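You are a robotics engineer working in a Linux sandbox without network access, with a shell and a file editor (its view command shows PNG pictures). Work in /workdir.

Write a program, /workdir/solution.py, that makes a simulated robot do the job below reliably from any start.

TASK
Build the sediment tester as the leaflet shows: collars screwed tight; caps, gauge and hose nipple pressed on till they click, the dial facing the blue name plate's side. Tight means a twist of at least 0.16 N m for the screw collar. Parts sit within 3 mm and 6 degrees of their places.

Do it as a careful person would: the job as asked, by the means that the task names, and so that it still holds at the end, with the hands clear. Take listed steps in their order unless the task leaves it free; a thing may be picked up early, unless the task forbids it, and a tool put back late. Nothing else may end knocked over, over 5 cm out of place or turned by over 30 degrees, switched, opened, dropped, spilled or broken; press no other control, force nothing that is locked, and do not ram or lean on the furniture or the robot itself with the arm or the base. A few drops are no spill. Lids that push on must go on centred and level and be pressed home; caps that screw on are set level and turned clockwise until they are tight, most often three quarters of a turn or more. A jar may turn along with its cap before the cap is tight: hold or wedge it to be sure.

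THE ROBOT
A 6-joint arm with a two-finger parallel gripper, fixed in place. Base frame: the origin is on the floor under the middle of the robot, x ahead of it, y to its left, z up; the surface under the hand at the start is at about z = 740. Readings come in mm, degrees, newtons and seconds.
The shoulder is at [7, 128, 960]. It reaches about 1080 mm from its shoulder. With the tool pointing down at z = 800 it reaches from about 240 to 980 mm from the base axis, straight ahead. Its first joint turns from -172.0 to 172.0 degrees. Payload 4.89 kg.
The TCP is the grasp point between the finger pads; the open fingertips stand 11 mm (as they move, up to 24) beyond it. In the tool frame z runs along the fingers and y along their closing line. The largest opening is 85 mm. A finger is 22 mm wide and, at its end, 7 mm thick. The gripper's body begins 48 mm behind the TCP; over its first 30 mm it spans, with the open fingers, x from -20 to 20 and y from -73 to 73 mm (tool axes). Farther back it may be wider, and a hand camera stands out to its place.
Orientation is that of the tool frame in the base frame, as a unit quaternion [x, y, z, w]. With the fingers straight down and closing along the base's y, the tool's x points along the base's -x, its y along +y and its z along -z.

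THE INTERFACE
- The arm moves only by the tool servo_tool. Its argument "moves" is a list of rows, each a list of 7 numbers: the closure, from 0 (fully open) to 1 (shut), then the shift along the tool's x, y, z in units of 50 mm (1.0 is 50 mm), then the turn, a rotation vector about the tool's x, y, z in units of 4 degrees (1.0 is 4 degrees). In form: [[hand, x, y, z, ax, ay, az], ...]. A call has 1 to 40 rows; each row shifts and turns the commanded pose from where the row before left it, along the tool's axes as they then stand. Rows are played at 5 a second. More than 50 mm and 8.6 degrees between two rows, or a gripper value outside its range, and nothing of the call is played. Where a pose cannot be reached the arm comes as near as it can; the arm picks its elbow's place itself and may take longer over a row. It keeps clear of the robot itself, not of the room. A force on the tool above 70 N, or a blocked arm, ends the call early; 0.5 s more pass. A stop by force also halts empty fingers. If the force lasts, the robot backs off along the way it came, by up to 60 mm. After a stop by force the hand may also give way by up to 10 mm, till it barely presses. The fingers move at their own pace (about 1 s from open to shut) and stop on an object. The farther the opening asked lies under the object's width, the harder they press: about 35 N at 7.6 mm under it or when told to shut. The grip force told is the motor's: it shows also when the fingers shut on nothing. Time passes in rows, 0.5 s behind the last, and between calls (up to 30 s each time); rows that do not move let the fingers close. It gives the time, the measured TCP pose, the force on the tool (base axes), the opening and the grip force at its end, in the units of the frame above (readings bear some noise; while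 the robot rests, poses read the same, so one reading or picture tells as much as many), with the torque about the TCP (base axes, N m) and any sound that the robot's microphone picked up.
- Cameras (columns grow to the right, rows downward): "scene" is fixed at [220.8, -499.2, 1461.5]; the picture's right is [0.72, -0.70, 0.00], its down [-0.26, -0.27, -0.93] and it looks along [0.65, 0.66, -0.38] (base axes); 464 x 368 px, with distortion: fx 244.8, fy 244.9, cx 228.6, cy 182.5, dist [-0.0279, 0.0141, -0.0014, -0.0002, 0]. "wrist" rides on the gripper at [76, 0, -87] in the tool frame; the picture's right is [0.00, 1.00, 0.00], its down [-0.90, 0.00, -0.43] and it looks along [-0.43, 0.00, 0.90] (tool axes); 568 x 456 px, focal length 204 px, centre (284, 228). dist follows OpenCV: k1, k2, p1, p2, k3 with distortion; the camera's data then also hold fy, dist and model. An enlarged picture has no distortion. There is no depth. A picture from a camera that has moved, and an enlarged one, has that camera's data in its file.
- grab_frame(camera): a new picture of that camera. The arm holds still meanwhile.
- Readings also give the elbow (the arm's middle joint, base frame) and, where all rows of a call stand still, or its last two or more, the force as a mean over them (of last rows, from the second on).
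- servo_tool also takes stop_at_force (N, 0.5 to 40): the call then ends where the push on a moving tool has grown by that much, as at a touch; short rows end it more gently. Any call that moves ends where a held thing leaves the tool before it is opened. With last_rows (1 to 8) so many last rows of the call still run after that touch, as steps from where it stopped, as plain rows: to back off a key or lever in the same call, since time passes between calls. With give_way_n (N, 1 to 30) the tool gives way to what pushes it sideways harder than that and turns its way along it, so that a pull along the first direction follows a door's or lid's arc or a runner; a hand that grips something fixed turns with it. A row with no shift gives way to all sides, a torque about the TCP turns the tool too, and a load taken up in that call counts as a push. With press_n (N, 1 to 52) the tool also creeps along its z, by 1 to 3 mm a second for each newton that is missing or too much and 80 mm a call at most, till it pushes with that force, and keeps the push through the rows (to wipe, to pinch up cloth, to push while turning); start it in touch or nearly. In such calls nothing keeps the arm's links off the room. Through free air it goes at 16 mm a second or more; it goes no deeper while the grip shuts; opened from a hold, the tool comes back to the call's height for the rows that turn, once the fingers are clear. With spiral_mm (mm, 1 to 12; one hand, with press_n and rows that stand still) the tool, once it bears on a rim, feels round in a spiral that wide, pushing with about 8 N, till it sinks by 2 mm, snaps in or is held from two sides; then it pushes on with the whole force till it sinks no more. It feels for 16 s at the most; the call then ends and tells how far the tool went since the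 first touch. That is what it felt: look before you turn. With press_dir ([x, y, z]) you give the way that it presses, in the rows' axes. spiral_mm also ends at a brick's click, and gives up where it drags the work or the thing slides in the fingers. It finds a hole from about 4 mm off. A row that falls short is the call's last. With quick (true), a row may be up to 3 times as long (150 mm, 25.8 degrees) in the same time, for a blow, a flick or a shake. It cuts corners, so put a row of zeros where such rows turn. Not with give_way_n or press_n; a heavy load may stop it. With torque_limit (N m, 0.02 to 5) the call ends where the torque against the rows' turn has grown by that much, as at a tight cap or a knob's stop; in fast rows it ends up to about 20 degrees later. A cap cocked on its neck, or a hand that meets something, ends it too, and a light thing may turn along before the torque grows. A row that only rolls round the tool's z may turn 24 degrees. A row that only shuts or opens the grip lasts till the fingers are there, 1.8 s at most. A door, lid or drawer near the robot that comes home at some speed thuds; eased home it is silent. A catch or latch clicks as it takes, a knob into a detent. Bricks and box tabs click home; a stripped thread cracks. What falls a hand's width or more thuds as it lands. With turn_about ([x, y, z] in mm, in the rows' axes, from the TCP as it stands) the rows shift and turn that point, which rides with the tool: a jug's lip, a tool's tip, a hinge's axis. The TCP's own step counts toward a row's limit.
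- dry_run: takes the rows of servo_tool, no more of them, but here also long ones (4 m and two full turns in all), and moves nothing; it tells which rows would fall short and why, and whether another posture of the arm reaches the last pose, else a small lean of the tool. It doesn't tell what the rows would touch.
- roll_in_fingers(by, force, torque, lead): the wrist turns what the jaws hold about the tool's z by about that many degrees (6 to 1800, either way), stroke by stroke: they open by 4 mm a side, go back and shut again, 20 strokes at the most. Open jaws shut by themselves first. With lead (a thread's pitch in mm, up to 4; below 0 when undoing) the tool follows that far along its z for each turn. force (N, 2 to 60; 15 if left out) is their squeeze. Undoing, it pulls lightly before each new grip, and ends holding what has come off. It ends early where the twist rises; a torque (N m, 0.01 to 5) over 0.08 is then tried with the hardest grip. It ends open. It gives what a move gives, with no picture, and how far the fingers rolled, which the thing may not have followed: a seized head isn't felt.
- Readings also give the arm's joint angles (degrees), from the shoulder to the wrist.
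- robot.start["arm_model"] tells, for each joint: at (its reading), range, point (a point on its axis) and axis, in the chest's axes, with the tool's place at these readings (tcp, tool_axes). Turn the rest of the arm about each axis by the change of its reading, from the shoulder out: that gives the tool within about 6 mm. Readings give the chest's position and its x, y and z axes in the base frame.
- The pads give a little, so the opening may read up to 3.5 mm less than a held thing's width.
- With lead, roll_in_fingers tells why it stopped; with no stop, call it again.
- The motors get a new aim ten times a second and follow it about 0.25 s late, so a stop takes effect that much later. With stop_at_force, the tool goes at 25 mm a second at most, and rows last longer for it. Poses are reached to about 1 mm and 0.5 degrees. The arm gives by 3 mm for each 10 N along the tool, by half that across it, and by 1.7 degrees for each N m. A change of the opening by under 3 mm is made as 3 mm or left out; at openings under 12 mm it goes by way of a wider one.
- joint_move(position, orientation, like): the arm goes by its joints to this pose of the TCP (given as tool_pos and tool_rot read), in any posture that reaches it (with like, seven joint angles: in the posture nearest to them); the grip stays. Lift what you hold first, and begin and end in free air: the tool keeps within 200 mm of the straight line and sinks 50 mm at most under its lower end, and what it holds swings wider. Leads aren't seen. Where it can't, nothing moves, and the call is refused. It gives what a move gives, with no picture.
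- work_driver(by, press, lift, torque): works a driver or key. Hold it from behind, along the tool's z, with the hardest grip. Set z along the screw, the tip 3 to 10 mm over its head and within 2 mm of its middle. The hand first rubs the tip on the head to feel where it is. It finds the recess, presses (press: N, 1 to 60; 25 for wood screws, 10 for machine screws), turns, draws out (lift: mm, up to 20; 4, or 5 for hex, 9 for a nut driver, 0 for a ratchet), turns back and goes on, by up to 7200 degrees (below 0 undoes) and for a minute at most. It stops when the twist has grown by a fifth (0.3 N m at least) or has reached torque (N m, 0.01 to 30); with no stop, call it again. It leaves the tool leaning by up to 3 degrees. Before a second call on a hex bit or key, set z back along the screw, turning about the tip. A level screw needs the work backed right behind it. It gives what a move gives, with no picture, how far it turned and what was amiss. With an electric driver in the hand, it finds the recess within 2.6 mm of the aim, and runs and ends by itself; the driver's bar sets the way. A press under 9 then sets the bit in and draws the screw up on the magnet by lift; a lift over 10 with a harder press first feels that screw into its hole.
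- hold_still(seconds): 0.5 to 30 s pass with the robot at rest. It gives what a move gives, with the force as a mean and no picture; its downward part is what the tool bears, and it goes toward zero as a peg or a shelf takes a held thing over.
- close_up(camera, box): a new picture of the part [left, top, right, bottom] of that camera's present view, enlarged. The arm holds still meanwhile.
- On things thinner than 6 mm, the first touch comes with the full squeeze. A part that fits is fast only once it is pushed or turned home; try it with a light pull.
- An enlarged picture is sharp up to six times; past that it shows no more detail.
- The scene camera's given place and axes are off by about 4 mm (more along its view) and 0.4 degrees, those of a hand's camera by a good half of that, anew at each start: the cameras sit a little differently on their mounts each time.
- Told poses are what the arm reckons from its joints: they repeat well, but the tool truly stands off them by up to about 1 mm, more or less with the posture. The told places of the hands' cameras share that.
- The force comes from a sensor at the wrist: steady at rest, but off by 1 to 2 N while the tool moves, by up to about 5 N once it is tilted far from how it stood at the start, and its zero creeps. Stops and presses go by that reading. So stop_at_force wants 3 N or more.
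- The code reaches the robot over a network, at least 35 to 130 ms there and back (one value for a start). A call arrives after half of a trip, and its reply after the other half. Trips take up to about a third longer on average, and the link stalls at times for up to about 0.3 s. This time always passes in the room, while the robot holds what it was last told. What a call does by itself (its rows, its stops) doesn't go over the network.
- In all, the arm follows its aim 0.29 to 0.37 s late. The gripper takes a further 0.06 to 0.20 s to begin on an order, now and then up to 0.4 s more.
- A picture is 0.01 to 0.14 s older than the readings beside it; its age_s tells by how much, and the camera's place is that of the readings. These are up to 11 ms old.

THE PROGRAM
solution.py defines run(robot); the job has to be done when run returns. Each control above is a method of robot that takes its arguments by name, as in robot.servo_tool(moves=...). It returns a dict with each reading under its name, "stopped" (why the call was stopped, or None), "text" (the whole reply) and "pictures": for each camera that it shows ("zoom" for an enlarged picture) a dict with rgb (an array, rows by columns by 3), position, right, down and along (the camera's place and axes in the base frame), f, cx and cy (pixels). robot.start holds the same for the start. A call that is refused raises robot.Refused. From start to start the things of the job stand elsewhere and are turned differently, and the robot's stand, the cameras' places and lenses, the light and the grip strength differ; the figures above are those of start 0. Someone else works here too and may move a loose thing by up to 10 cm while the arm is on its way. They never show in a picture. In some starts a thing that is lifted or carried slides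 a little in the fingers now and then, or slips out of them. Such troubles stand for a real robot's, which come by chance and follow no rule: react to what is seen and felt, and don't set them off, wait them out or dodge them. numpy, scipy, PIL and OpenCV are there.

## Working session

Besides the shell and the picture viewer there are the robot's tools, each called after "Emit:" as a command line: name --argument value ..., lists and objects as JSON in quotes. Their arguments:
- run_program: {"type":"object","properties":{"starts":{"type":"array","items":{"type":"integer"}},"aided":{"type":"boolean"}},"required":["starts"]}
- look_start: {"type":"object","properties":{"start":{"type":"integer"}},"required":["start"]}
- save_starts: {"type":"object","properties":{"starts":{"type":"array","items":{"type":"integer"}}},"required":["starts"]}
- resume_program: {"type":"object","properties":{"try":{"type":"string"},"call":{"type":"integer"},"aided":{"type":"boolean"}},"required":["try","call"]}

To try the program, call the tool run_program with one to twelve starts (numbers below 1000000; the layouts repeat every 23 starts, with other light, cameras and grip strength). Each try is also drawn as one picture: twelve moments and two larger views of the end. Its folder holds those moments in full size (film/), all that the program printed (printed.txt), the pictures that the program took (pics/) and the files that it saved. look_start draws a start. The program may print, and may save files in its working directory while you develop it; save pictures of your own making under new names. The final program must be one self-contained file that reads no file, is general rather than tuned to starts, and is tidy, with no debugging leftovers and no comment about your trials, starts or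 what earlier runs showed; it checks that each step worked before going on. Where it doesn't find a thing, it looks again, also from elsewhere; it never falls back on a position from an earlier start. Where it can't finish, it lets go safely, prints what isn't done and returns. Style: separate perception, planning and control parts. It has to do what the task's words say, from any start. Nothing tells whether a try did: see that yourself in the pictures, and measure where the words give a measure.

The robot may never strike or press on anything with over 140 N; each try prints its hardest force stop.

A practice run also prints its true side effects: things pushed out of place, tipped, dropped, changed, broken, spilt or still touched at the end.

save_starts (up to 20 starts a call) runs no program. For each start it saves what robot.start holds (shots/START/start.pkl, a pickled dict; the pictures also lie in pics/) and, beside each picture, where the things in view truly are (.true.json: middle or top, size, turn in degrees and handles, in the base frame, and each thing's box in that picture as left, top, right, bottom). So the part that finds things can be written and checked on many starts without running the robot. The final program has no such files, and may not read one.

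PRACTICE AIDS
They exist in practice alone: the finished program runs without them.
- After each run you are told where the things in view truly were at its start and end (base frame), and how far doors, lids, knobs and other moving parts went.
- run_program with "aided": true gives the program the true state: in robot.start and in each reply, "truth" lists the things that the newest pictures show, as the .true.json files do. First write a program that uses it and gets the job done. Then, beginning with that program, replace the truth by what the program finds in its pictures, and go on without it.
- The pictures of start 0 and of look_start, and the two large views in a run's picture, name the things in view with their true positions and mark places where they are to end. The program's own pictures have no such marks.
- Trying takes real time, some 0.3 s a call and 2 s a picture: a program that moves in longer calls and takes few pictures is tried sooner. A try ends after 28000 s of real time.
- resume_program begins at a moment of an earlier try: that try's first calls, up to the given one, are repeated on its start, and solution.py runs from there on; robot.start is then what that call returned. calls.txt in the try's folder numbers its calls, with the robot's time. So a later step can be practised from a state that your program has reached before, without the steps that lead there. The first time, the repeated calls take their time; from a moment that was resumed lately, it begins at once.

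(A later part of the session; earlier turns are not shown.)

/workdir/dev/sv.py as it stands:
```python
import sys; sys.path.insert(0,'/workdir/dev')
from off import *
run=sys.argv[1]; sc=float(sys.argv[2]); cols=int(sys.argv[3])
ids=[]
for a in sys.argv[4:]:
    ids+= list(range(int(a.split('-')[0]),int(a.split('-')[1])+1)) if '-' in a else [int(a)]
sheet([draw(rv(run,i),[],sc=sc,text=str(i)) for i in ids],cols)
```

```bash
cd /workdir && grep -E "^P |^PRINT" runs/036*/log.txt; python3 dev/sv.py 036 .7 4 $(grep "^P " runs/036*/log.txt | awk 'NR==1||NR==2||NR==7||NR==9||NR==10||NR==11||NR==12||NR==14{print $2}')
```

```text
P 47 190 0 0 3 31 [ 0.  -0.2] z0 763.4 f 2.8 | z 0.8 f 4.7 w 30.9 s 3.7 | up w 29.7 s 0.0
P 49 190 0 0 8 31 [-0.1  0.1] z0 763.3 f 5.0 | z 0.4 f 6.2 w 31.5 s 1.9 | up w 30.9 s 0.1
P 51 135 0 0 3 31 [ 0.1 -0. ] z0 763.4 f 2.8 | z 0.5 f 4.2 w 31.5 s 3.9 | up w 29.7 s 0.0
P 53 135 0 0 8 31 [ 0.1 -0. ] z0 763.1 f 5.3 | z 0.5 f 6.2 w 31.5 s 4.5 | up w 29.7 s 0.0
P 55 190 0 0.6 3 31 [0.6 0.2] z0 763.6 f 3.3 | z 0.3 f 3.5 w 31.5 s 1.5 | up w 31.2 s 0.1
P 57 190 0 -0.6 3 31 [-0.8  0. ] z0 763.5 f 2.8 | z 0.2 f 3.4 w 31.5 s 1.1 | up w 31.2 s 0.0
P 59 190 10 0 3 31 [ 0.2 -0. ] z0 764.8 f 2.6 | z 0.4 f 3.2 w 31.5 s 0.5 | up w 31.2 s 0.0
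P 61 190 -10 0 3 31 [ 0.1 -0.2] z0 764.6 f 2.2 | z 0.5 f 3.1 w 30.9 s 1.0 | up w 30.3 s 0.0
P 63 190 30 0 3 31 [0.1 0.4] z0 765.6 f 2.5 | z 0.4 f 3.4 w 31.2 s 1.2 | up w 30.9 s 0.0
P 65 190 -30 0 3 31 [0.3 2. ] z0 765.1 f 8.2 | z 0.9 f 8.8 w 30.9 s 1.2 | up w 30.9 s 0.1
P 67 190 45 0 3 31 [-0.1 -2.1] z0 763.6 f 3.3 | z 0.6 f 3.7 w 30.0 s 0.6 | up w 29.7 s 0.0
P 69 190 0 0 3 30 [-0.   0.1] z0 763.1 f 3.0 | z 1.8 f 5.3 w 30.0 s 2.8 | up w 28.8 s 0.1
P 71 190 0 0 14 31 [ 0.  -0.1] z0 763.3 f 10.0 | z 0.5 f 10.7 w 31.2 s 3.3 | up w 30.0 s 0.1
P 73 190 0 0 14 30.5 [0.1 0.2] z0 763.2 f 10.0 | z 0.5 f 11.3 w 31.2 s 5.0 | up w 29.1 s 0.0
PRINT 'for development'
PRINT views 73 real 264 cpu 2
```

View /tmp/m.png

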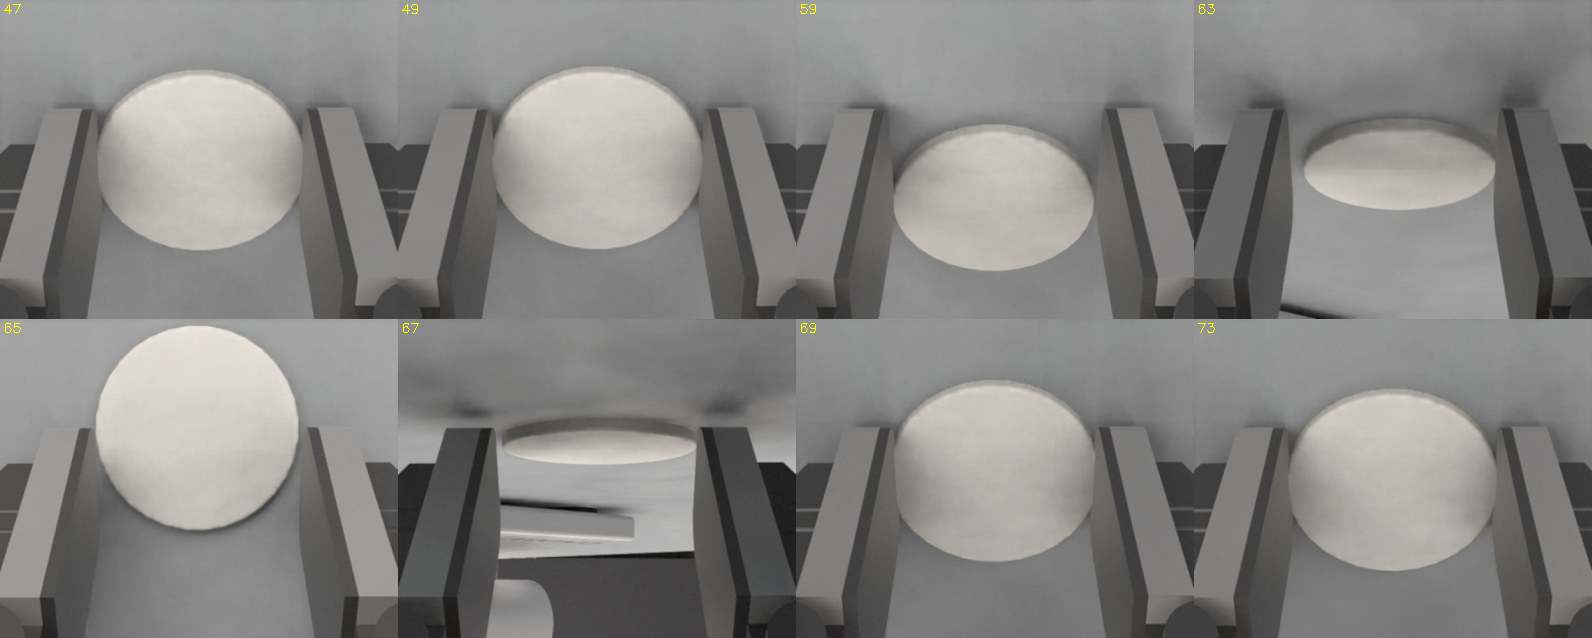

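```bash
cd /workdir; wc -l src/*.py; cat src/00_geometry.py src/10_models.py src/15_hand.py
```

```text
   101 src/00_geometry.py
   315 src/10_models.py
    35 src/15_hand.py
   223 src/20_fit.py
   371 src/30_search.py
   320 src/40_plan.py
   191 src/50_arm.py
   171 src/60_survey.py
   337 src/70_job.py
  2064 total
"""Assembles the milk sediment tester as its leaflet shows.

Sections: geometry, part models, perception, planning, control, the job.
Lengths are in mm, angles in degrees, poses are 4 x 4 matrices in the base frame.
"""
import copy
import functools
import itertools

import cv2
import numpy as np
from scipy.optimize import least_squares
from scipy.spatial.transform import Rotation

# =============================================================================
# Geometry
# =============================================================================

X, Y, Z = np.eye(3)


def unit(v):
    v = np.asarray(v, float)
    return v / np.maximum(np.linalg.norm(v, axis=-1, keepdims=True), 1e-12)


def norm(v):
    return float(np.linalg.norm(v))


def frame(position=(0, 0, 0), rotation=None):
    pose = np.eye(4)
    pose[:3, 3] = position
    if rotation is not None:
        pose[:3, :3] = rotation
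    return pose


def turn(axis, degrees):
    """The pose that turns about an axis through the origin."""
    return frame(rotation=Rotation.from_rotvec(unit(axis) * np.radians(degrees)).as_matrix())


def inverse(pose):
    return frame(-pose[:3, :3].T @ pose[:3, 3], pose[:3, :3].T)


def carry(pose, points):
    return np.asarray(points, float) @ pose[:3, :3].T + pose[:3, 3]


def shifted(pose, shift):
    return frame(pose[:3, 3] + shift, pose[:3, :3])


def placed(pose, position):
    return frame(position, pose[:3, :3])


def heading(degrees):
    return np.array([np.cos(np.radians(degrees)), np.sin(np.radians(degrees)), 0.0])


def bearing(v):
    return float(np.degrees(np.arctan2(v[1], v[0])))


def wrap(degrees):
    return (degrees + 180.0) % 360.0 - 180.0


def angle_between(a, b):
    return float(np.degrees(np.arccos(np.clip(unit(a) @ unit(b), -1, 1))))


def flat(v):
    return np.array([v[0], v[1], 0.0])


def rotation_between(a, b):
    """Rotation vector (degrees, in a's axes) that takes pose a's axes to pose b's."""
    return Rotation.from_matrix(a[:3, :3].T @ b[:3, :3]).as_rotvec(degrees=True)


def blend(a, b, share):
    step = Rotation.from_rotvec(rotation_between(a, b) * share, degrees=True).as_matrix()
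    return frame(a[:3, 3] + share * (b[:3, 3] - a[:3, 3]), a[:3, :3] @ step)


def with_axis(position, z_axis, x_hint=X):
    """The pose with the given z axis whose x axis lies nearest to the hint."""
    z = unit(z_axis)
    if norm(np.cross(z, x_hint)) < 1e-3:
        x_hint = Y if abs(z[1]) < 0.9 else Z
    y = unit(np.cross(z, x_hint))
    return frame(position, np.column_stack([np.cross(y, z), y, z]))


def tool_down(position, yaw, lean=0.0):
    """Fingers down and the camera facing along yaw; lean swings the fingertips that way."""
    return frame(position) @ turn(Z, yaw) @ turn(Y, 180 - lean)


# =============================================================================
# Part models
# =============================================================================

class Solid:
    """A body of revolution about z, given by its closed (radius, height) profile.

    rings are the profile corners that show as edges, walls the profile sides that show as outlines.
    """

    def __init__(self, profile, rings=(), walls=(), pose=None):
        self.profile = np.array(profile, float)
        self.rings, self.walls = rings, walls
        self.pose = np.eye(4) if pose is None else pose
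        self.low = self.profile[:, 1].min()
        grid = np.round((self.profile - [0, self.low]) * 10).astype(np.int32) + [5, 5]
        section = np.zeros((grid[:, 1].max() + 6, grid[:, 0].max() + 6), np.uint8)
        cv2.fillPoly(section, [grid], 1)
        section[:, :6] = section[:, 6:7]
        self.section = cv2.erode(section, np.ones((5, 5), np.uint8), borderType=cv2.BORDER_REPLICATE) > 0

    def moved(self, pose):
        solid = copy.copy(self)
        solid.pose = pose @ self.pose
        return solid

    def contains(self, points):
        local = carry(inverse(self.pose), points)
        col = (np.hypot(local[..., 0], local[..., 1]) * 10 + 5.5).astype(int)
        row = np.floor((local[..., 2] - self.low) * 10 + 5.5).astype(int)
        rows, cols = self.section.shape
        return self.section[np.clip(row, 0, rows - 1), np.minimum(col, cols - 1)]

    def edges(self, eye, spacing):
        """Points and tangents of the edges that may show from the eye."""
        eye = carry(inverse(self.pose), eye)
        points, tangents = [np.zeros((0, 3))], [np.zeros((0, 3))]
        for r, z in self.profile[list(self.rings)]:
            a = np.linspace(0, 2 * np.pi, max(12, int(2 * np.pi * r / spacing)), endpoint=False)
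            points.append(np.column_stack([r * np.cos(a), r * np.sin(a), np.full_like(a, z)]))
            tangents.append(np.column_stack([-np.sin(a), np.cos(a), 0 * a]))
        for i in self.walls:
            (r0, z0), (r1, z1) = self.profile[i], self.profile[i + 1]
            cosine = (r0 + (eye[2] - z0) * (r1 - r0) / (z1 - z0)) / max(np.hypot(*eye[:2]), 1e-6)
            if abs(cosine) >= 1:
                continue
            count = max(2, int(abs(z1 - z0) / spacing))
            share = ((np.arange(count) + 0.5) / count)[:, None]
            for sign in (-1, 1):
                out = heading(bearing(eye) + sign * np.degrees(np.arccos(cosine)))
                a, b = r0 * out + z0 * Z, r1 * out + z1 * Z
                points.append(a + share * (b - a))
                tangents.append(np.tile(unit(b - a), (count, 1)))
        return carry(self.pose, np.vstack(points)), np.vstack(tangents) @ self.pose[:3, :3].T

    def surface(self, spacing):
        """Points spread over the body's skin."""
        points = []
        for a, b in zip(self.profile[:-1], self.profile[1:]):
            for r, z in np.linspace(a, b, int(norm(b - a) / spacing) + 2)[:-1]:
                t = np.linspace(0, 2 * np.pi, 4 * int(np.pi * r / spacing / 2) + 4, endpoint=False)
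                points.append(np.column_stack([r * np.cos(t), r * np.sin(t), np.full_like(t, z)]))
        return carry(self.pose, np.vstack(points))


class Model:
    """A rigid thing's looks: solids, straight edges, rings of dark dots as (radius, height), cores that only hide."""

    def __init__(self, solids, lines=(), dots=(), cores=()):
        self.solids, self.cores, self.dots = list(solids), list(cores), np.array(dots, float).reshape(-1, 2)
        self.lines = [np.array(line, float) for line in lines]
        self.skin = np.vstack([s.surface(3.0) for s in self.solids] + self.lines)
        self.middle = (self.skin.min(0) + self.skin.max(0)) / 2
        self.span = 2 * float(np.linalg.norm(self.skin - self.middle, axis=1).max())

    def contains(self, points):
        inside = np.zeros(points.shape[:-1], bool)
        for solid in self.solids + self.cores:
            inside |= solid.contains(points)
        return inside

    def edges(self, eye, spacing):
        found = [s.edges(eye, spacing) for s in self.solids]
        for a, b in self.lines:
            count = max(2, int(norm(b - a) / spacing / 1.5))
            share = ((np.arange(count) + 0.5) / count)[:, None]
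            found.append((a + share * (b - a), np.tile(unit(b - a), (count, 1))))
        return np.vstack([f[0] for f in found]), np.vstack([f[1] for f in found])


def rectangle(x0, x1, y0, y1, z):
    corners = [(x0, y0, z), (x1, y0, z), (x1, y1, z), (x0, y1, z)]
    return [(corners[i], corners[(i + 1) % 4]) for i in range(4)]


class Block:
    """The room that something takes up: a box, or a cylinder about z, given by its half sizes."""

    def __init__(self, pose, half, is_round=False):
        self.pose, self.half, self.is_round = pose, np.array(half, float), is_round
        self.to_local = inverse(pose)
        self.extent = np.abs(pose[:3, :3]) @ (self.half[[0, 0, 1]] if is_round else self.half)

    def moved(self, pose):
        return Block(pose @ self.pose, self.half, self.is_round)

    def distance(self, points):
        local = np.abs(carry(self.to_local, points))
        if self.is_round:
            local = np.stack([np.hypot(local[..., 0], local[..., 1]), local[..., 2]], -1)
        over = local - self.half
        return np.linalg.norm(np.maximum(over, 0), axis=-1) + np.minimum(over.max(-1), 0)

    def contains(self, points):
        return self.distance(points) < -0.4

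    def corners(self):
        if self.is_round:
            foot = [self.half[0] * heading(a) for a in range(0, 360, 15)]
        else:
            foot = [self.half * (x, y, 0) for x in (-1, 1) for y in (-1, 1)]
        return carry(self.pose, [point + side * self.half[-1] * Z for point in foot for side in (-1, 1)])


def cylinder(radius, z0, z1, pose=np.eye(4)):
    return Block(pose @ frame((0, 0, (z0 + z1) / 2)), (radius, (z1 - z0) / 2), True)


def box(length, width, z0, z1, x=0.0):
    return Block(frame((x, 0, (z0 + z1) / 2)), (length / 2, width / 2, (z1 - z0) / 2))


class Grip:
    """Where the jaws can close on a part: across a centre, on two lines of contact of some half length.

    bites tell how far the fingertips may go beyond the centre; cost ranks the grips of one part.
    """

    def __init__(self, centre, closing, width, line, half, bites, cost=0.0):
        self.centre, self.closing, self.width = np.array(centre, float), closing, width
        self.line, self.half, self.bites, self.cost = line, half, bites, cost


class Kind:
    """A kind of thing: its looks, the room it takes, its grips and the ways it comes to rest.

    tilts are the angles (about its x) at which it lies on a flat top, perch is its height in its place on a board.
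    """

    def __init__(self, name, model, blocks, colour=None, count=1, grips=(), tilts=(), perch=None, is_round=True):
        self.name, self.model, self.blocks, self.colour, self.count = name, model, blocks, colour, count
        self.grips, self.perch, self.is_round = grips, perch, is_round
        self.top = float(model.skin[:, 2].max())
        self.rests = [frame(-carry(turn(X, tilt), model.skin)[:, 2].min() * Z) @ turn(X, tilt) for tilt in tilts]
        self.spins = np.array([turn(Z, a) for a in range(0, 360, 15 if is_round else 360)])


def board(name, length, width):
    top, foot = (rectangle(-length / 2, length / 2, -width / 2, width / 2, z) for z in (BOARD_TOP, 0))
    block = box(length, width, 0, BOARD_TOP)
    return Kind(name, Model([], top + foot, cores=[block]), [block], is_round=False)


# Each part has z along its axis, pointing up once it is fitted. Its origin is the middle
# of the face that it is fitted by, or of the shoulder above its stem.
SUPPORT = Kind(
    "pad support",
    Model([Solid([(0, -14), (4.5, -14), (6, -12.5), (6, 0), (19, 0), (19, 10.4), (17.1, 10.4), (16.3, 9.2), (16.3, 8.9),
                  (0, 8.9)], rings=(1, 4, 5, 6), walls=(2, 4))], dots=[(3.4 * ring, 8.9) for ring in range(5)]),
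    [cylinder(19, 0, 10.4), cylinder(6, -14, 0)], "steel", 3, tilts=(0, 44, 90, 180), perch=0,
    grips=[Grip((0, 0, 5.2), Y, 38, Z, 5.2, (6, 3, 1))])
# A pad's second grip stops just short of the top that it lies on; the last of that way is gone by feel.
PAD = Kind(
    "cotton pad", Model([Solid([(0, 0), (15.95, 0), (15.95, 2), (0, 2)], rings=(1, 2))]),
    [cylinder(16, 0, 2)], "white", 3, tilts=(0,), perch=10,
    grips=[Grip((0, 0, 1), Y, 32, Z, 1, (6, 3.5)), Grip((0, 0, 5), Y, 32, Z, 1, (3.5,), 4)])
FUNNEL = Kind(
    "filter funnel",
    Model([Solid([(19.6, 0), (22, 0), (22, 9), (16.5, 9), (16.5, 75), (14.4, 75), (14.4, 5), (19.6, 5)],
                 rings=(1, 2, 4, 5), walls=(1, 3))]),
    [cylinder(22, 0, 9), cylinder(16.5, 9, 75)], "amber", 3, tilts=(0, 94.8, 180),
    grips=[Grip((0, 0, 54), Y, 33, Z, 20, (12, 7)), Grip((0, 0, 38), Y, 33, Z, 20, (9, 4), 0.5)])
COLLAR = Kind(
    "screw collar",
    Model([Solid([(22.6, 0), (27.8, 0), (27.8, 26.5), (27, 27.5), (17.25, 27.5), (17.25, 24.5), (22.6, 24.5)],
                 rings=(0, 1, 3, 4), walls=(1,))]),
    [cylinder(27.8, 0, 27.5)], "blue", 3, tilts=(0, 90, 180),
    grips=[Grip((0, 0, 17), Y, 55.5, Z, 10, (7, 3, -1, -3))])
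CAP = Kind(
    "dust cap",
    Model([Solid([(17, 0), (20, 0), (20, 11), (19, 12), (0, 12), (0, 8), (17, 8)], rings=(0, 1, 2, 3), walls=(1,))]),
    [cylinder(20, 0, 12)], "green", 3, tilts=(0, 90, 180),
    grips=[Grip((0, 0, 6), Y, 40, Z, 5, (6, 3, 0))])
NIPPLE = Kind(
    "hose nipple",
    Model([Solid([(0, -11), (2.8, -11), (4, -9), (4, 0), (9, 0), (9, 14), (6, 14), (4.2, 21), (5.8, 21), (4.2, 28),
                  (5.8, 28), (4.2, 35), (0, 35)], rings=(1, 4, 5, 8, 10, 11), walls=(2, 4, 6, 8, 10))]),
    [cylinder(9, 0, 14), cylinder(4, -11, 0), cylinder(5.8, 14, 35)], "white", tilts=(90,), perch=0,
    grips=[Grip((0, 0, 7), Y, 18, Z, 7, (6, 4, 2)), Grip((0, 0, 29), Y, 11.6, Z, 4, (5,), 4)]
    + [Grip((0, 0, 12), carry(turn(Y, skew), Z), 46.5, Y, 3, (6,), 4 + abs(skew) / 5) for skew in (0, -12, 12, -24, 24)])
# The gauge's dial looks along its -y.
DIAL = frame((0, 0, 31.7)) @ turn(X, 90)
GAUGE_FACE = carry(DIAL, [15 * heading(a) + 9 * Z for a in range(0, 360, 15)])
NUT = [7.5 * heading(30 + 60 * i) for i in range(6)]
CASE = Solid([(0, -9), (18.8, -9), (19.8, -8.2), (19.8, 8.2), (18.8, 9), (0, 9)], rings=(2, 3), walls=(2,), pose=DIAL)
STEM = Model([Solid([(0, -11), (2.8, -11), (4, -9.8), (4, 0), (6.5, 0), (6.5, 13), (0, 13)], rings=(1,), walls=(2,))],
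             [(c, c + 12 * Z) for c in NUT] + [(NUT[i - 1], NUT[i]) for i in range(6)], cores=[CASE])
GAUGE = Kind(
    "vacuum gauge", Model([CASE] + STEM.solids, STEM.lines),
    [cylinder(20, -9, 9, DIAL), cylinder(8, 0, 12), cylinder(4, -11, 0)], "black and white",
    tilts=(90, -90), perch=0, is_round=False,
    grips=[Grip(DIAL[:3, 3], carry(turn(Y, a), X), 40, Y, 7.5, (6, 4, 2)) for a in range(0, 360, 15)]
    + [Grip(DIAL[:3, 3], side * Y, 18, Z, 15, (8,)) for side in (-1, 1)]
    + [Grip((0, 0, 5), X, 14, Z, 5, (6, 4), 3), Grip((0, 0, 20.3), Z, 62.6, Y, 3, (6,), 5)])
PARTS = (SUPPORT, PAD, FUNNEL, COLLAR, CAP, GAUGE, NIPPLE)

BENCH_HEIGHT, BOARD_TOP = 740.0, 20.0
PAD_BOARD, FUNNEL_BOARD = board("pad board", 218, 210), board("funnel board", 250, 210)

# The manifold has its origin on the bench, x toward the pump port and the name plate on the -y side.
STATIONS = [frame((x, 0, 80)) for x in (0, -90, 90)]
PORTS = {GAUGE: frame((-158, 0, 58)), NIPPLE: frame((158, 0, 58))}
PLATE_TOP = 8.0
BOSS_PROFILE = [(0, -30), (9, -30), (9, -22), (22, -18), (22, -2), (20.5, 0), (7.8, 0), (6.7, -1.05), (6.7, -15), (0, -15)]
PORT_PROFILE = [(0, -15), (9.5, -15), (9.5, 0), (5.5, 0), (4.5, -1.1), (4.5, -12), (0, -12)]
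BOSS = Kind("station", Model([Solid(BOSS_PROFILE, rings=(4, 5, 6, 7))]), [])
PORT = Kind("port", Model([Solid(PORT_PROFILE, rings=(2, 3, 4))]), [])
PIPE = cylinder(14, -178, 178, frame((0, 0, 34)) @ turn(Y, 90))
MANIFOLD = Kind(
    "manifold",
    Model([Solid(BOSS_PROFILE, rings=(4, 7), pose=pose) for pose in STATIONS]
          + [Solid(PORT_PROFILE, rings=(2, 4), pose=pose) for pose in PORTS.values()],
          rectangle(-180, 180, -45, 45, PLATE_TOP), cores=[PIPE]),
    [box(360, 90, 0, PLATE_TOP), PIPE] + [box(14, 36, 0, 36, x) for x in (-135, 135)]
    + [cylinder(22, -40, 0, pose) for pose in STATIONS] + [cylinder(9.5, -20, 0, pose) for pose in PORTS.values()],
    is_round=False)
NAME_PLATE = np.array([(x, y, PLATE_TOP) for x in range(-90, 91, 4) for y in (-39, -35, -31)], float)
BOARDS = (PAD_BOARD, FUNNEL_BOARD)
FIXTURES = (*BOARDS, MANIFOLD)


class Thing:
    """Something on the bench, where it was last seen. seat is the place in the tester that it has taken."""

    def __init__(self, kind, pose):
        self.kind, self.pose, self.seat = kind, pose, None

    @property
    def middle(self):
        return carry(self.pose, self.kind.model.middle)

    @property
    def top(self):
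        return carry(self.pose, self.kind.top * Z)

    @property
    def tilt(self):
        return angle_between(self.pose[:3, 2], Z)

    @property
    def blocks(self):
        return [block.moved(self.pose) for block in self.kind.blocks]


class Fitting:
    """How a kind of part goes in. It sits on a base, at a height over that one's origin.

    Measured up from there: where it clears the base, where the close fit begins, and how high it may stop when set down.
    """

    def __init__(self, base, height, clear, entry, slack):
        self.base, self.height, self.clear, self.entry, self.slack = base, height, clear, entry, slack


# In the leaflet's order. A pad is let go where the fingertips meet the support's rim; a collar, on top of its thread.
FITTINGS = {SUPPORT: Fitting(BOSS, 0, 14, 14, 1.5), PAD: Fitting(SUPPORT, 8.9, 1, 1, 1.5),
            FUNNEL: Fitting(SUPPORT, 5.3, 5.5, 5.5, 2.2), COLLAR: Fitting(FUNNEL, -7.3, 82.5, 58, 1.5),
            CAP: Fitting(FUNNEL, 66.7, 8.3, 8.3, 4), GAUGE: Fitting(PORT, 0, 11, 11, 5), NIPPLE: Fitting(PORT, 0, 11, 11, 5)}
PUSH_FITS, PAD_DROP = (CAP, GAUGE, NIPPLE), 8.5


class Seat:
    """The place of one part. stack holds, by kind, the station or port and what has been put on it."""

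    def __init__(self, kind, stack):
        self.kind, self.stack, self.fitting = kind, stack, FITTINGS[kind]
        self.done, self.tries = False, 0

    @property
    def part(self):
        return self.stack.get(self.kind)

    @property
    def site(self):
        return next(iter(self.stack.values()))

    @property
    def base(self):
        return self.stack[self.fitting.base]

    @property
    def pose(self):
        return placed(self.site.pose, self.base.top + (self.fitting.height - self.base.kind.top) * Z)

    def vacate(self):
        self.stack.pop(self.kind).seat, self.done = None, False


def seats_on(manifold):
    """All seats in the order in which they are filled."""
    stations = [{BOSS: Thing(BOSS, manifold.pose @ pose)} for pose in STATIONS]
    ports = {kind: [{PORT: Thing(PORT, manifold.pose @ pose)}] for kind, pose in PORTS.items()}
    return [Seat(kind, stack) for kind in FITTINGS for stack in ports.get(kind, stations)]


def fingertip(opening):
    """How far the fingertips stand beyond the TCP."""
    return float(np.interp(opening, (0, 18.3, 32.4, 42.3, 56.4, 64.5, 85.2), (23.8, 23.9, 23.0, 21.8, 19.4, 17.5, 10.5)))


def hand_boxes(opening):
    """The gripper as boxes (low corner, high corner) in the tool frame."""
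    tip, half = fingertip(opening), opening / 2
    finger = [((-11, half, tip - 38), (11, half + 7.5, tip)),
              ((-12, half + 6, tip - 22), (12, half + 12, tip - 9)),
              ((-14, half + 6, tip - 50), (14, half + 19, tip - 22)),
              ((-20, half + 2, tip - 58), (20, half + 22, tip - 39)),
              ((-20, min(half, 0.5 * half + 6), -55), (20, 0.45 * half + 54, tip - 54))]
    boxes = [((-20, -0.3 * half - 60, -85), (20, 0.3 * half + 60, -PALM))]
    for (x0, y0, z0), (x1, y1, z1) in finger:
        boxes += [((x0, y0, z0), (x1, y1, z1)), ((x0, -y1, z0), (x1, -y0, z1))]
    return np.array(boxes, float)


PALM = 47.6
WRIST_BOXES = np.array([((-42, -42, -290), (42, 42, -75)), ((-54, -25, -112), (-30, 25, -73)),
                        ((40, -14, -118), (92, 14, -70))], float)


@functools.lru_cache(maxsize=None)
def hand_skin(opening, spacing):
    """Points on the hand with its camera, closest together at the fingertips."""
    points = []
    for low, high in np.concatenate([hand_boxes(opening), WRIST_BOXES]):
        counts = np.ceil((high - low) / (spacing * (1 if high[2] > 0 else 2 if high[2] > -60 else 4))).astype(int)
        grid = np.indices(counts + 1).reshape(3, -1).T
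        points.append(low + (high - low) * grid[((grid == 0) | (grid == counts)).any(1)] / counts)
    return np.vstack(points)
```

```bash
cd /workdir; cat src/50_arm.py src/60_survey.py
```

```text
# =============================================================================
# Control
# =============================================================================

class Trouble(Exception):
    """A step did not work out."""


class Arm:
    """Moves the tool along paths given in the base frame and keeps the latest readings."""

    def __init__(self, robot):
        self.robot = robot
        self.closure, self.clicks = 0.0, 0
        self.note(robot.start)
        self.aim = self.pose.copy()

    def note(self, reply):
        self.reply = reply
        self.pose = frame(reply["tool_pos"], Rotation.from_quat(reply["tool_rot"]).as_matrix())
        self.opening, self.squeeze = float(reply["grip_width"]), float(reply["finger_force"])
        self.force = np.array(reply.get("mean force", reply["wrist_force"]), float)
        self.twist = -float(np.dot(reply["wrist_torque"], self.pose[:3, 2]))
        self.clicks += any(sound in reply["text"].lower() for sound in ("heard: snap", "heard: click"))
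        return reply

    @property
    def position(self):
        return self.pose[:3, 3]

    @property
    def holds(self):
        """Whether the fingers have met something on their way to the opening asked."""
        return self.squeeze > 0.8 and self.opening > 3

    def rows_along(self, path, step, swing):
        """Rows that lead through the path's poses, each with the aim that it leaves."""
        rows, aim = [], self.aim
        for goal in path:
            start, spin = aim, rotation_between(aim, goal)
            count = max(1, int(np.ceil(max(norm(goal[:3, 3] - start[:3, 3]) / step, norm(spin) / swing) - 1e-6)))
            for i in range(1, count + 1):
                next_pose = blend(start, goal, i / count)
                shift = np.round(carry(inverse(aim), next_pose[:3, 3]), 1)
                spin = np.round(rotation_between(aim, next_pose), 1)
                aim = aim @ frame(shift, Rotation.from_rotvec(spin, degrees=True).as_matrix())
                rows.append(([self.closure, *map(float, shift / 50), *map(float, spin / 4)], aim))
        return rows

    def follow(self, path, step=40.0, swing=7.5, rest=1, **options):
        """Goes through the poses, step mm and swing degrees a row at most. Returns whether it got to the end."""
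        rows = self.rows_along(path, step, swing)
        rows += [([self.closure] + [0.0] * 6, rows[-1][1])] * rest
        for first in range(0, len(rows), 40):
            batch = rows[first:first + 40]
            reply = self.note(self.robot.servo_tool(moves=[row for row, _ in batch], **options))
            self.aim = batch[-1][1]
            short = bool(reply["stopped"]) or "out of reach" in reply["text"]
            if short or "press_n" in options:
                self.aim = self.pose.copy()
                return not short
        return True

    def ask_opening(self, opening):
        """Sets the opening that the fingers go to during the next move."""
        self.closure = float(np.clip(1 - opening / 85.0, 0, 1))

    def grip(self, opening):
        self.ask_opening(opening)
        self.note(self.robot.servo_tool(moves=[[self.closure] + [0.0] * 6] * 2))

    def rest(self, seconds=0.5):
        self.note(self.robot.hold_still(seconds=seconds))

    def settle(self, goal, point, tolerance=0.2):
        """Sets the tool down on its goal again and again till the tool-frame point lies right sideways."""
        misses = []
        for attempt in range(14):
            miss = carry(self.pose, point) - carry(goal, point)
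            if norm(miss[:2]) < tolerance * (1 + 0.08 * attempt) and abs(miss[2]) < 0.8:
                return
            misses.append(carry(self.pose, point) - carry(self.aim, point))
            aim = shifted(goal, -np.sum(misses, 0) / (len(misses) + 0.5))
            if not self.follow([shifted(aim, 2 * heading(137 * attempt) + 2 * Z), aim], rest=0):
                return

    def touch(self, shift, force=4.0, step=1.2):
        """Moves slowly by the shift. Returns whether something stopped the tool on the way."""
        return not self.follow([shifted(self.aim, shift)], step=step, stop_at_force=force)


class Camera:
    """The wrist camera, with the error of its told pose taken out."""

    def __init__(self, robot, arm):
        self.robot, self.arm = robot, arm
        picture = robot.start["pictures"]["wrist"]
        self.f, self.centre = picture["f"], np.array([picture["cx"], picture["cy"]])
        self.size = np.array(picture["rgb"].shape[1::-1], float)
        self.mount = inverse(arm.pose) @ self.told_pose(picture)
        self.sightings = 1
        self.error = np.eye(4)

    @staticmethod
    def told_pose(picture):
        axes = np.column_stack([picture["right"], picture["down"], picture["along"]])
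        return frame(picture["position"], Rotation.from_matrix(axes).as_matrix())

    def view(self, point=None, width=None):
        """A new picture: the whole view, or one enlarged to show so many mm around a point."""
        if point is None:
            picture = self.robot.grab_frame(camera="wrist")["pictures"]["wrist"]
        else:
            local = carry(inverse(self.arm.pose @ self.mount @ self.error), point)
            depth = max(local[2], 20.0)
            off_axis = np.hypot(1, norm(local[:2]) / depth)
            half = self.size / 2 / np.clip(self.size[1] * depth / (self.f * width * off_axis), 1, 6)
            middle = np.clip(self.centre + self.f * local[:2] / depth, half, self.size - half)
            box = [float(c) for c in (*(middle - half), *(middle + half))]
            picture = self.robot.close_up(camera="wrist", box=box)["pictures"]["zoom"]
        told = self.told_pose(picture)
        self.sightings += 1
        self.mount = blend(self.mount, inverse(self.arm.pose) @ told, 1 / self.sightings)
        pose = placed(told, (told[:3, 3] + carry(self.arm.pose, self.mount[:3, 3])) / 2)
        return View(picture["rgb"], pose @ self.error, picture["f"], picture["cx"], picture["cy"],
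                    pose @ inverse(self.mount), self.arm.opening)

    def facing(self, tool, point, distance, slant):
        """The tool, shifted to have a point so far from the camera, slant degrees from its z toward the fingers."""
        sight = np.array([-np.sin(np.radians(slant)), 0, np.cos(np.radians(slant))])
        return placed(tool, point - tool[:3, :3] @ (self.mount[:3, 3] + distance * sight))


class Pilot:
    """Takes the hand, with what it carries, round the things on the bench."""

    def __init__(self, robot, scene):
        self.scene, self.linkage = scene, Linkage(robot.start)
        self.arm = Arm(robot)
        self.camera = Camera(robot, self.arm)
        self.carried, self.held = None, None

    @property
    def load(self):
        return None if self.carried is None else carry(self.held, self.carried.kind.model.skin[::5])

    def room(self, without=None):
        return Room(self.linkage, self.scene.bench, self.scene.things, without or self.carried)

    def check_hold(self):
        if self.carried is not None and not self.arm.holds:
            raise Trouble("it is not in the fingers")

    def move(self, path, **options):
        """Follows a path that has to be free."""
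        arrived = self.arm.follow(path, **options)
        self.check_hold()
        if not arrived:
            raise Trouble("a move ended early (%s)" % (self.arm.reply["stopped"] or "out of reach"))

    def go(self, tool, opening=None):
        """Takes the tool through free air to a pose, with the fingers going to an opening on the way."""
        arm = self.arm
        if opening is not None:
            arm.ask_opening(opening)
        self.move(self.room().route(arm.aim, tool, max(arm.opening, opening or 0), self.load), rest=2)
        if norm(arm.position - tool[:3, 3]) > 1.3 or norm(rotation_between(arm.pose, tool)) > 0.9:
            arm.aim = arm.pose.copy()

    def go_to_see(self, point, distance, slants, yaws=range(0, 360, 15), lean=0.0):
        """Opens the hand and brings the camera to see a point, at the first slant to be had. Returns whether it could."""
        room = self.room()
        for slant in slants:
            tools = [self.camera.facing(tool_down(point, yaw, lean), point, distance, slant) for yaw in yaws]
            tool = room.viewpoint(tools, self.arm.aim, 85)
            if tool is not None:
                self.go(tool, 85)
                return True
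        return False

    def go_past(self, point, tool):
        """Brings the camera to see a point past the held part, the hand turned as tool is. Returns whether it could."""
        room = self.room()
        for distance, slant in itertools.product(range(150, 351, 25), (0, 8, -8)):
            pose = room.viewpoint([self.camera.facing(tool, point, distance, slant)], tool, self.arm.opening, self.load)
            if pose is not None:
                self.go(pose)
                return True
        return False


# =============================================================================
# The job
# =============================================================================

class Surveyor:
    """Takes the camera round the bench and keeps the scene up to date."""

    HEIGHT, FIELD = 415.0, 640.0
    LIKELY, PLAIN, CERTAIN = 0.35, 0.44, 0.6

    def __init__(self, pilot):
        self.pilot, self.camera, self.scene = pilot, pilot.camera, pilot.scene
        self.dismissed, self.upsets = [], []

    def overview(self, point, height=HEIGHT):
        """A picture of the bench around a point, or None where the arm cannot get."""
        point = np.array([point[0], point[1], self.scene.bench])
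        yaws = bearing(point - self.pilot.linkage.base) + np.array([-15, 0, 15])
        for slant in (10, 18, 26, 34):
            if self.pilot.go_to_see(point, height / np.cos(np.radians(slant)), [slant], yaws=yaws):
                return self.camera.view(point, self.FIELD * height / self.HEIGHT)
        return None

    def find_fixtures(self):
        """Sweeps over the bench, from the middle outward, till both boards and the manifold are found."""
        base, scene = self.pilot.linkage.base, self.scene
        for radius, swing in itertools.product((700, 520), (0, 22, 44, -22, 66, -44, 88)):
            view = self.overview(base + radius * heading(swing))
            for guess in find_fixtures(view, scene, self.LIKELY) if view else []:
                view = self.overview(guess.middle)
                for thing in find_fixtures(view, scene, self.PLAIN) if view else []:
                    if norm(thing.middle - guess.middle) < 50:
                        scene.things.append(thing)
                        scene.grey = bench_grey(view) if scene.grey is None or thing.kind is MANIFOLD else scene.grey
            if not scene.missing(FIXTURES):
                return
        raise Trouble("cannot find the " + " or the ".join(kind.name for kind in scene.missing(FIXTURES)))

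    def check_fixture(self, view, fixture):
        """Notes where a board or the manifold stands now."""
        found, merit = find_fixture(view, fixture.kind, self.scene)
        if merit > self.PLAIN and norm(flat(found.middle - fixture.middle)) > 5:
            self.scene.move_fixture(fixture, found.pose)
        if not any(seat.part for seat in self.scene.seats) or fixture.kind in BOARDS:
            level = placed(fixture.pose, [*fixture.pose[:2, 3], self.scene.bench])
            fixture.pose = fit_model([view], fixture.kind.model, level, LEVEL_FIT, reach=6).pose

    def examine(self, ray, colour, without=()):
        """Enlarges the view along a ray. Returns the likeliest part there, its merit and the picture."""
        scene, (eye, way) = self.scene, ray
        point = eye + way * (scene.bench + 25 - eye[2]) / way[2]
        kinds = [kind for kind in PARTS if (kind.colour == colour if colour in HUES else kind.colour not in HUES)]
        view = self.camera.view(point, 130)
        return (*identify(view, ray, kinds, scene.grounds(*ray), scene.near(point, without), scene.grey), view)

    def confirm(self, thing, first_view):
        """Whether a doubtful part shows at the same place from another side; the two views then fix its pose."""
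        scene, middle = self.scene, thing.middle
        seen_along = bearing(middle - first_view.eye)
        open_side = sum((unit(flat(other.middle - middle)) for other in scene.near(middle, [thing])), np.zeros(3))
        yaws = [yaw for yaw in range(0, 360, 15) if abs(wrap(yaw - seen_along)) > 45 and heading(yaw) @ open_side >= 0]
        if not self.pilot.go_to_see(middle, 230, (25, 10), yaws=yaws):
            return True
        eye = carry(self.pilot.arm.pose, self.camera.mount[:3, 3])
        found, merit, view = self.examine((eye, middle - eye), thing.kind.colour, [thing])
        if merit < self.LIKELY or found.kind is not thing.kind or (norm(found.middle - middle) > 5 and merit < self.CERTAIN):
            return False
        thing.pose = refit([view, first_view], thing.kind, found.pose, scene.near(middle, [thing]), 1.0)
        return True

    def scan(self, point, kinds=PARTS, height=HEIGHT, enough=99):
        """Looks around a point for missing parts of these kinds, till it has found enough."""
        scene, view = self.scene, self.overview(point, height)
        if view is None:
            return
        for fixture in scene.of(*FIXTURES):
            if norm(fixture.pose[:2, 3] - point[:2]) < 100:
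                self.check_fixture(view, fixture)
        tried, doubtful, misses = list(self.dismissed), [], 0
        while misses < 3 and enough:
            colours = [kind.colour if kind.colour in HUES else None for kind in scene.missing(kinds)]
            spots = [(view.at_height(pixel, scene.bench + 20), pixel, colour)
                     for pixel, colour in find_spots(view, scene.things, scene.bench) if colour in colours]
            spots = [s for s in spots if norm((s[0] - point)[:2]) < 0.62 * height and all(norm(s[0] - t) > 15 for t in tried)]
            if not spots:
                break
            spot, pixel, colour = spots[0]
            tried.append(spot)
            thing, merit, close_view = self.examine((view.eye, view.rays(pixel)), colour)
            if merit > self.LIKELY and scene.missing([thing.kind]) and has_room(thing, scene.near(thing.middle)):
                scene.things.append(thing)
                enough -= thing.kind in kinds
                if merit < self.CERTAIN and colour is None:
                    doubtful.append((thing, close_view, spot))
            else:
                misses += 1
        scene.bare = np.vstack([scene.bare, find_bare_bench(view, scene.things, scene.bench)])
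        for thing, close_view, spot in doubtful:
            if not self.confirm(thing, close_view):
                scene.things.remove(thing)
                self.dismissed.append(spot)

    def calibrate(self):
        """Finds the error of the camera's told pose, and the bench's height, from views all round a pad."""
        pilot, scene = self.pilot, self.scene
        for attempt in range(5):
            self.scan(scene.of(PAD_BOARD)[0].middle + 30 * attempt * heading(120 * attempt), [PAD], enough=1)
            if not scene.of(PAD):
                continue
            pad = scene.of(PAD)[0]
            outward, views = bearing(pad.middle - pilot.linkage.base), []
            for yaw, lean, slant in ((0, 25, 28), (0, -25, 25), (-90, 0, 0), (-90, 0, 36), (0, 0, 0), (80, 0, 36), (80, 0, 0)):
                if pilot.go_to_see(pad.middle, 175, [slant], yaws=outward + yaw + np.array([-15, 0, 15]), lean=lean):
                    views.append(self.camera.view(pad.middle, 65))
            error, pose, misfit = camera_error(views, PAD.model, pad.pose)
            scene.things = scene.of(*FIXTURES)
            bench = pose[2, 3] - PAD.perch - BOARD_TOP
            if misfit < 1.5 and abs(bench - scene.bench) < 6:
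                self.camera.error, scene.bench = self.camera.error @ error, bench
                return
        raise Trouble("cannot calibrate the camera on a pad")

    def find_parts(self, kinds=PARTS):
        """Looks over the boards and the manifold, then all round them, till no part of these kinds is missing."""
        scene, self.dismissed = self.scene, []
        for reach, height in ((0, self.HEIGHT), (150, 340), (260, self.HEIGHT)):
            for kind, side in itertools.product(FIXTURES, (0, 90, 180, 270) if reach else (0,)):
                if scene.missing(kinds):
                    self.scan(carry(scene.of(kind)[0].pose, reach * heading(side)), height=height)

    def sight(self, thing):
        """Looks from where the hand is whether a loose part still lies about there, and notes its pose."""
        scene, view = self.scene, self.camera.view(thing.middle, 130)
        neighbours = scene.near(thing.middle, [thing])
        found = Thing(thing.kind, refit([view], thing.kind, thing.pose, neighbours, 5))
        merit = likeness(view, found, neighbours, scene.grey)
        if merit < self.LIKELY:
            ray = view.eye, thing.middle - view.eye
            found, merit = identify(view, ray, [thing.kind], scene.grounds(*ray), neighbours, scene.grey)
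        if merit < self.LIKELY - 0.07:
            self.lose(thing, thing.middle)
            raise Trouble("it is no longer where it was")
        thing.pose = found.pose

    def lose(self, thing, point):
        """Notes that a part has gone from about a point."""
        self.scene.things.remove(thing)
        if thing.seat:
            thing.seat.vacate()
        self.upsets.append(point)

    def find_again(self, kind):
        """Looks around where things were not as expected, and all over the bench if no part of this kind is left."""
        scene = self.scene
        while self.upsets:
            point, self.dismissed = self.upsets.pop(), []
            self.scan(min(scene.of(*FIXTURES), key=lambda fixture: fixture.blocks[0].distance(point)).middle)
            for reach, side in ((0, 0), (120, 0), (120, 120), (120, 240)):
                if scene.missing():
                    self.scan(point + reach * heading(side), height=340)
        if all(thing.seat for thing in scene.of(kind)):
            self.find_parts([kind])

    def survey(self):
        self.find_fixtures()
        self.calibrate()
        self.scan(self.scene.of(MANIFOLD)[0].middle)
        self.scene.seats = seats_on(self.scene.of(MANIFOLD)[0])
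        self.find_parts()
```

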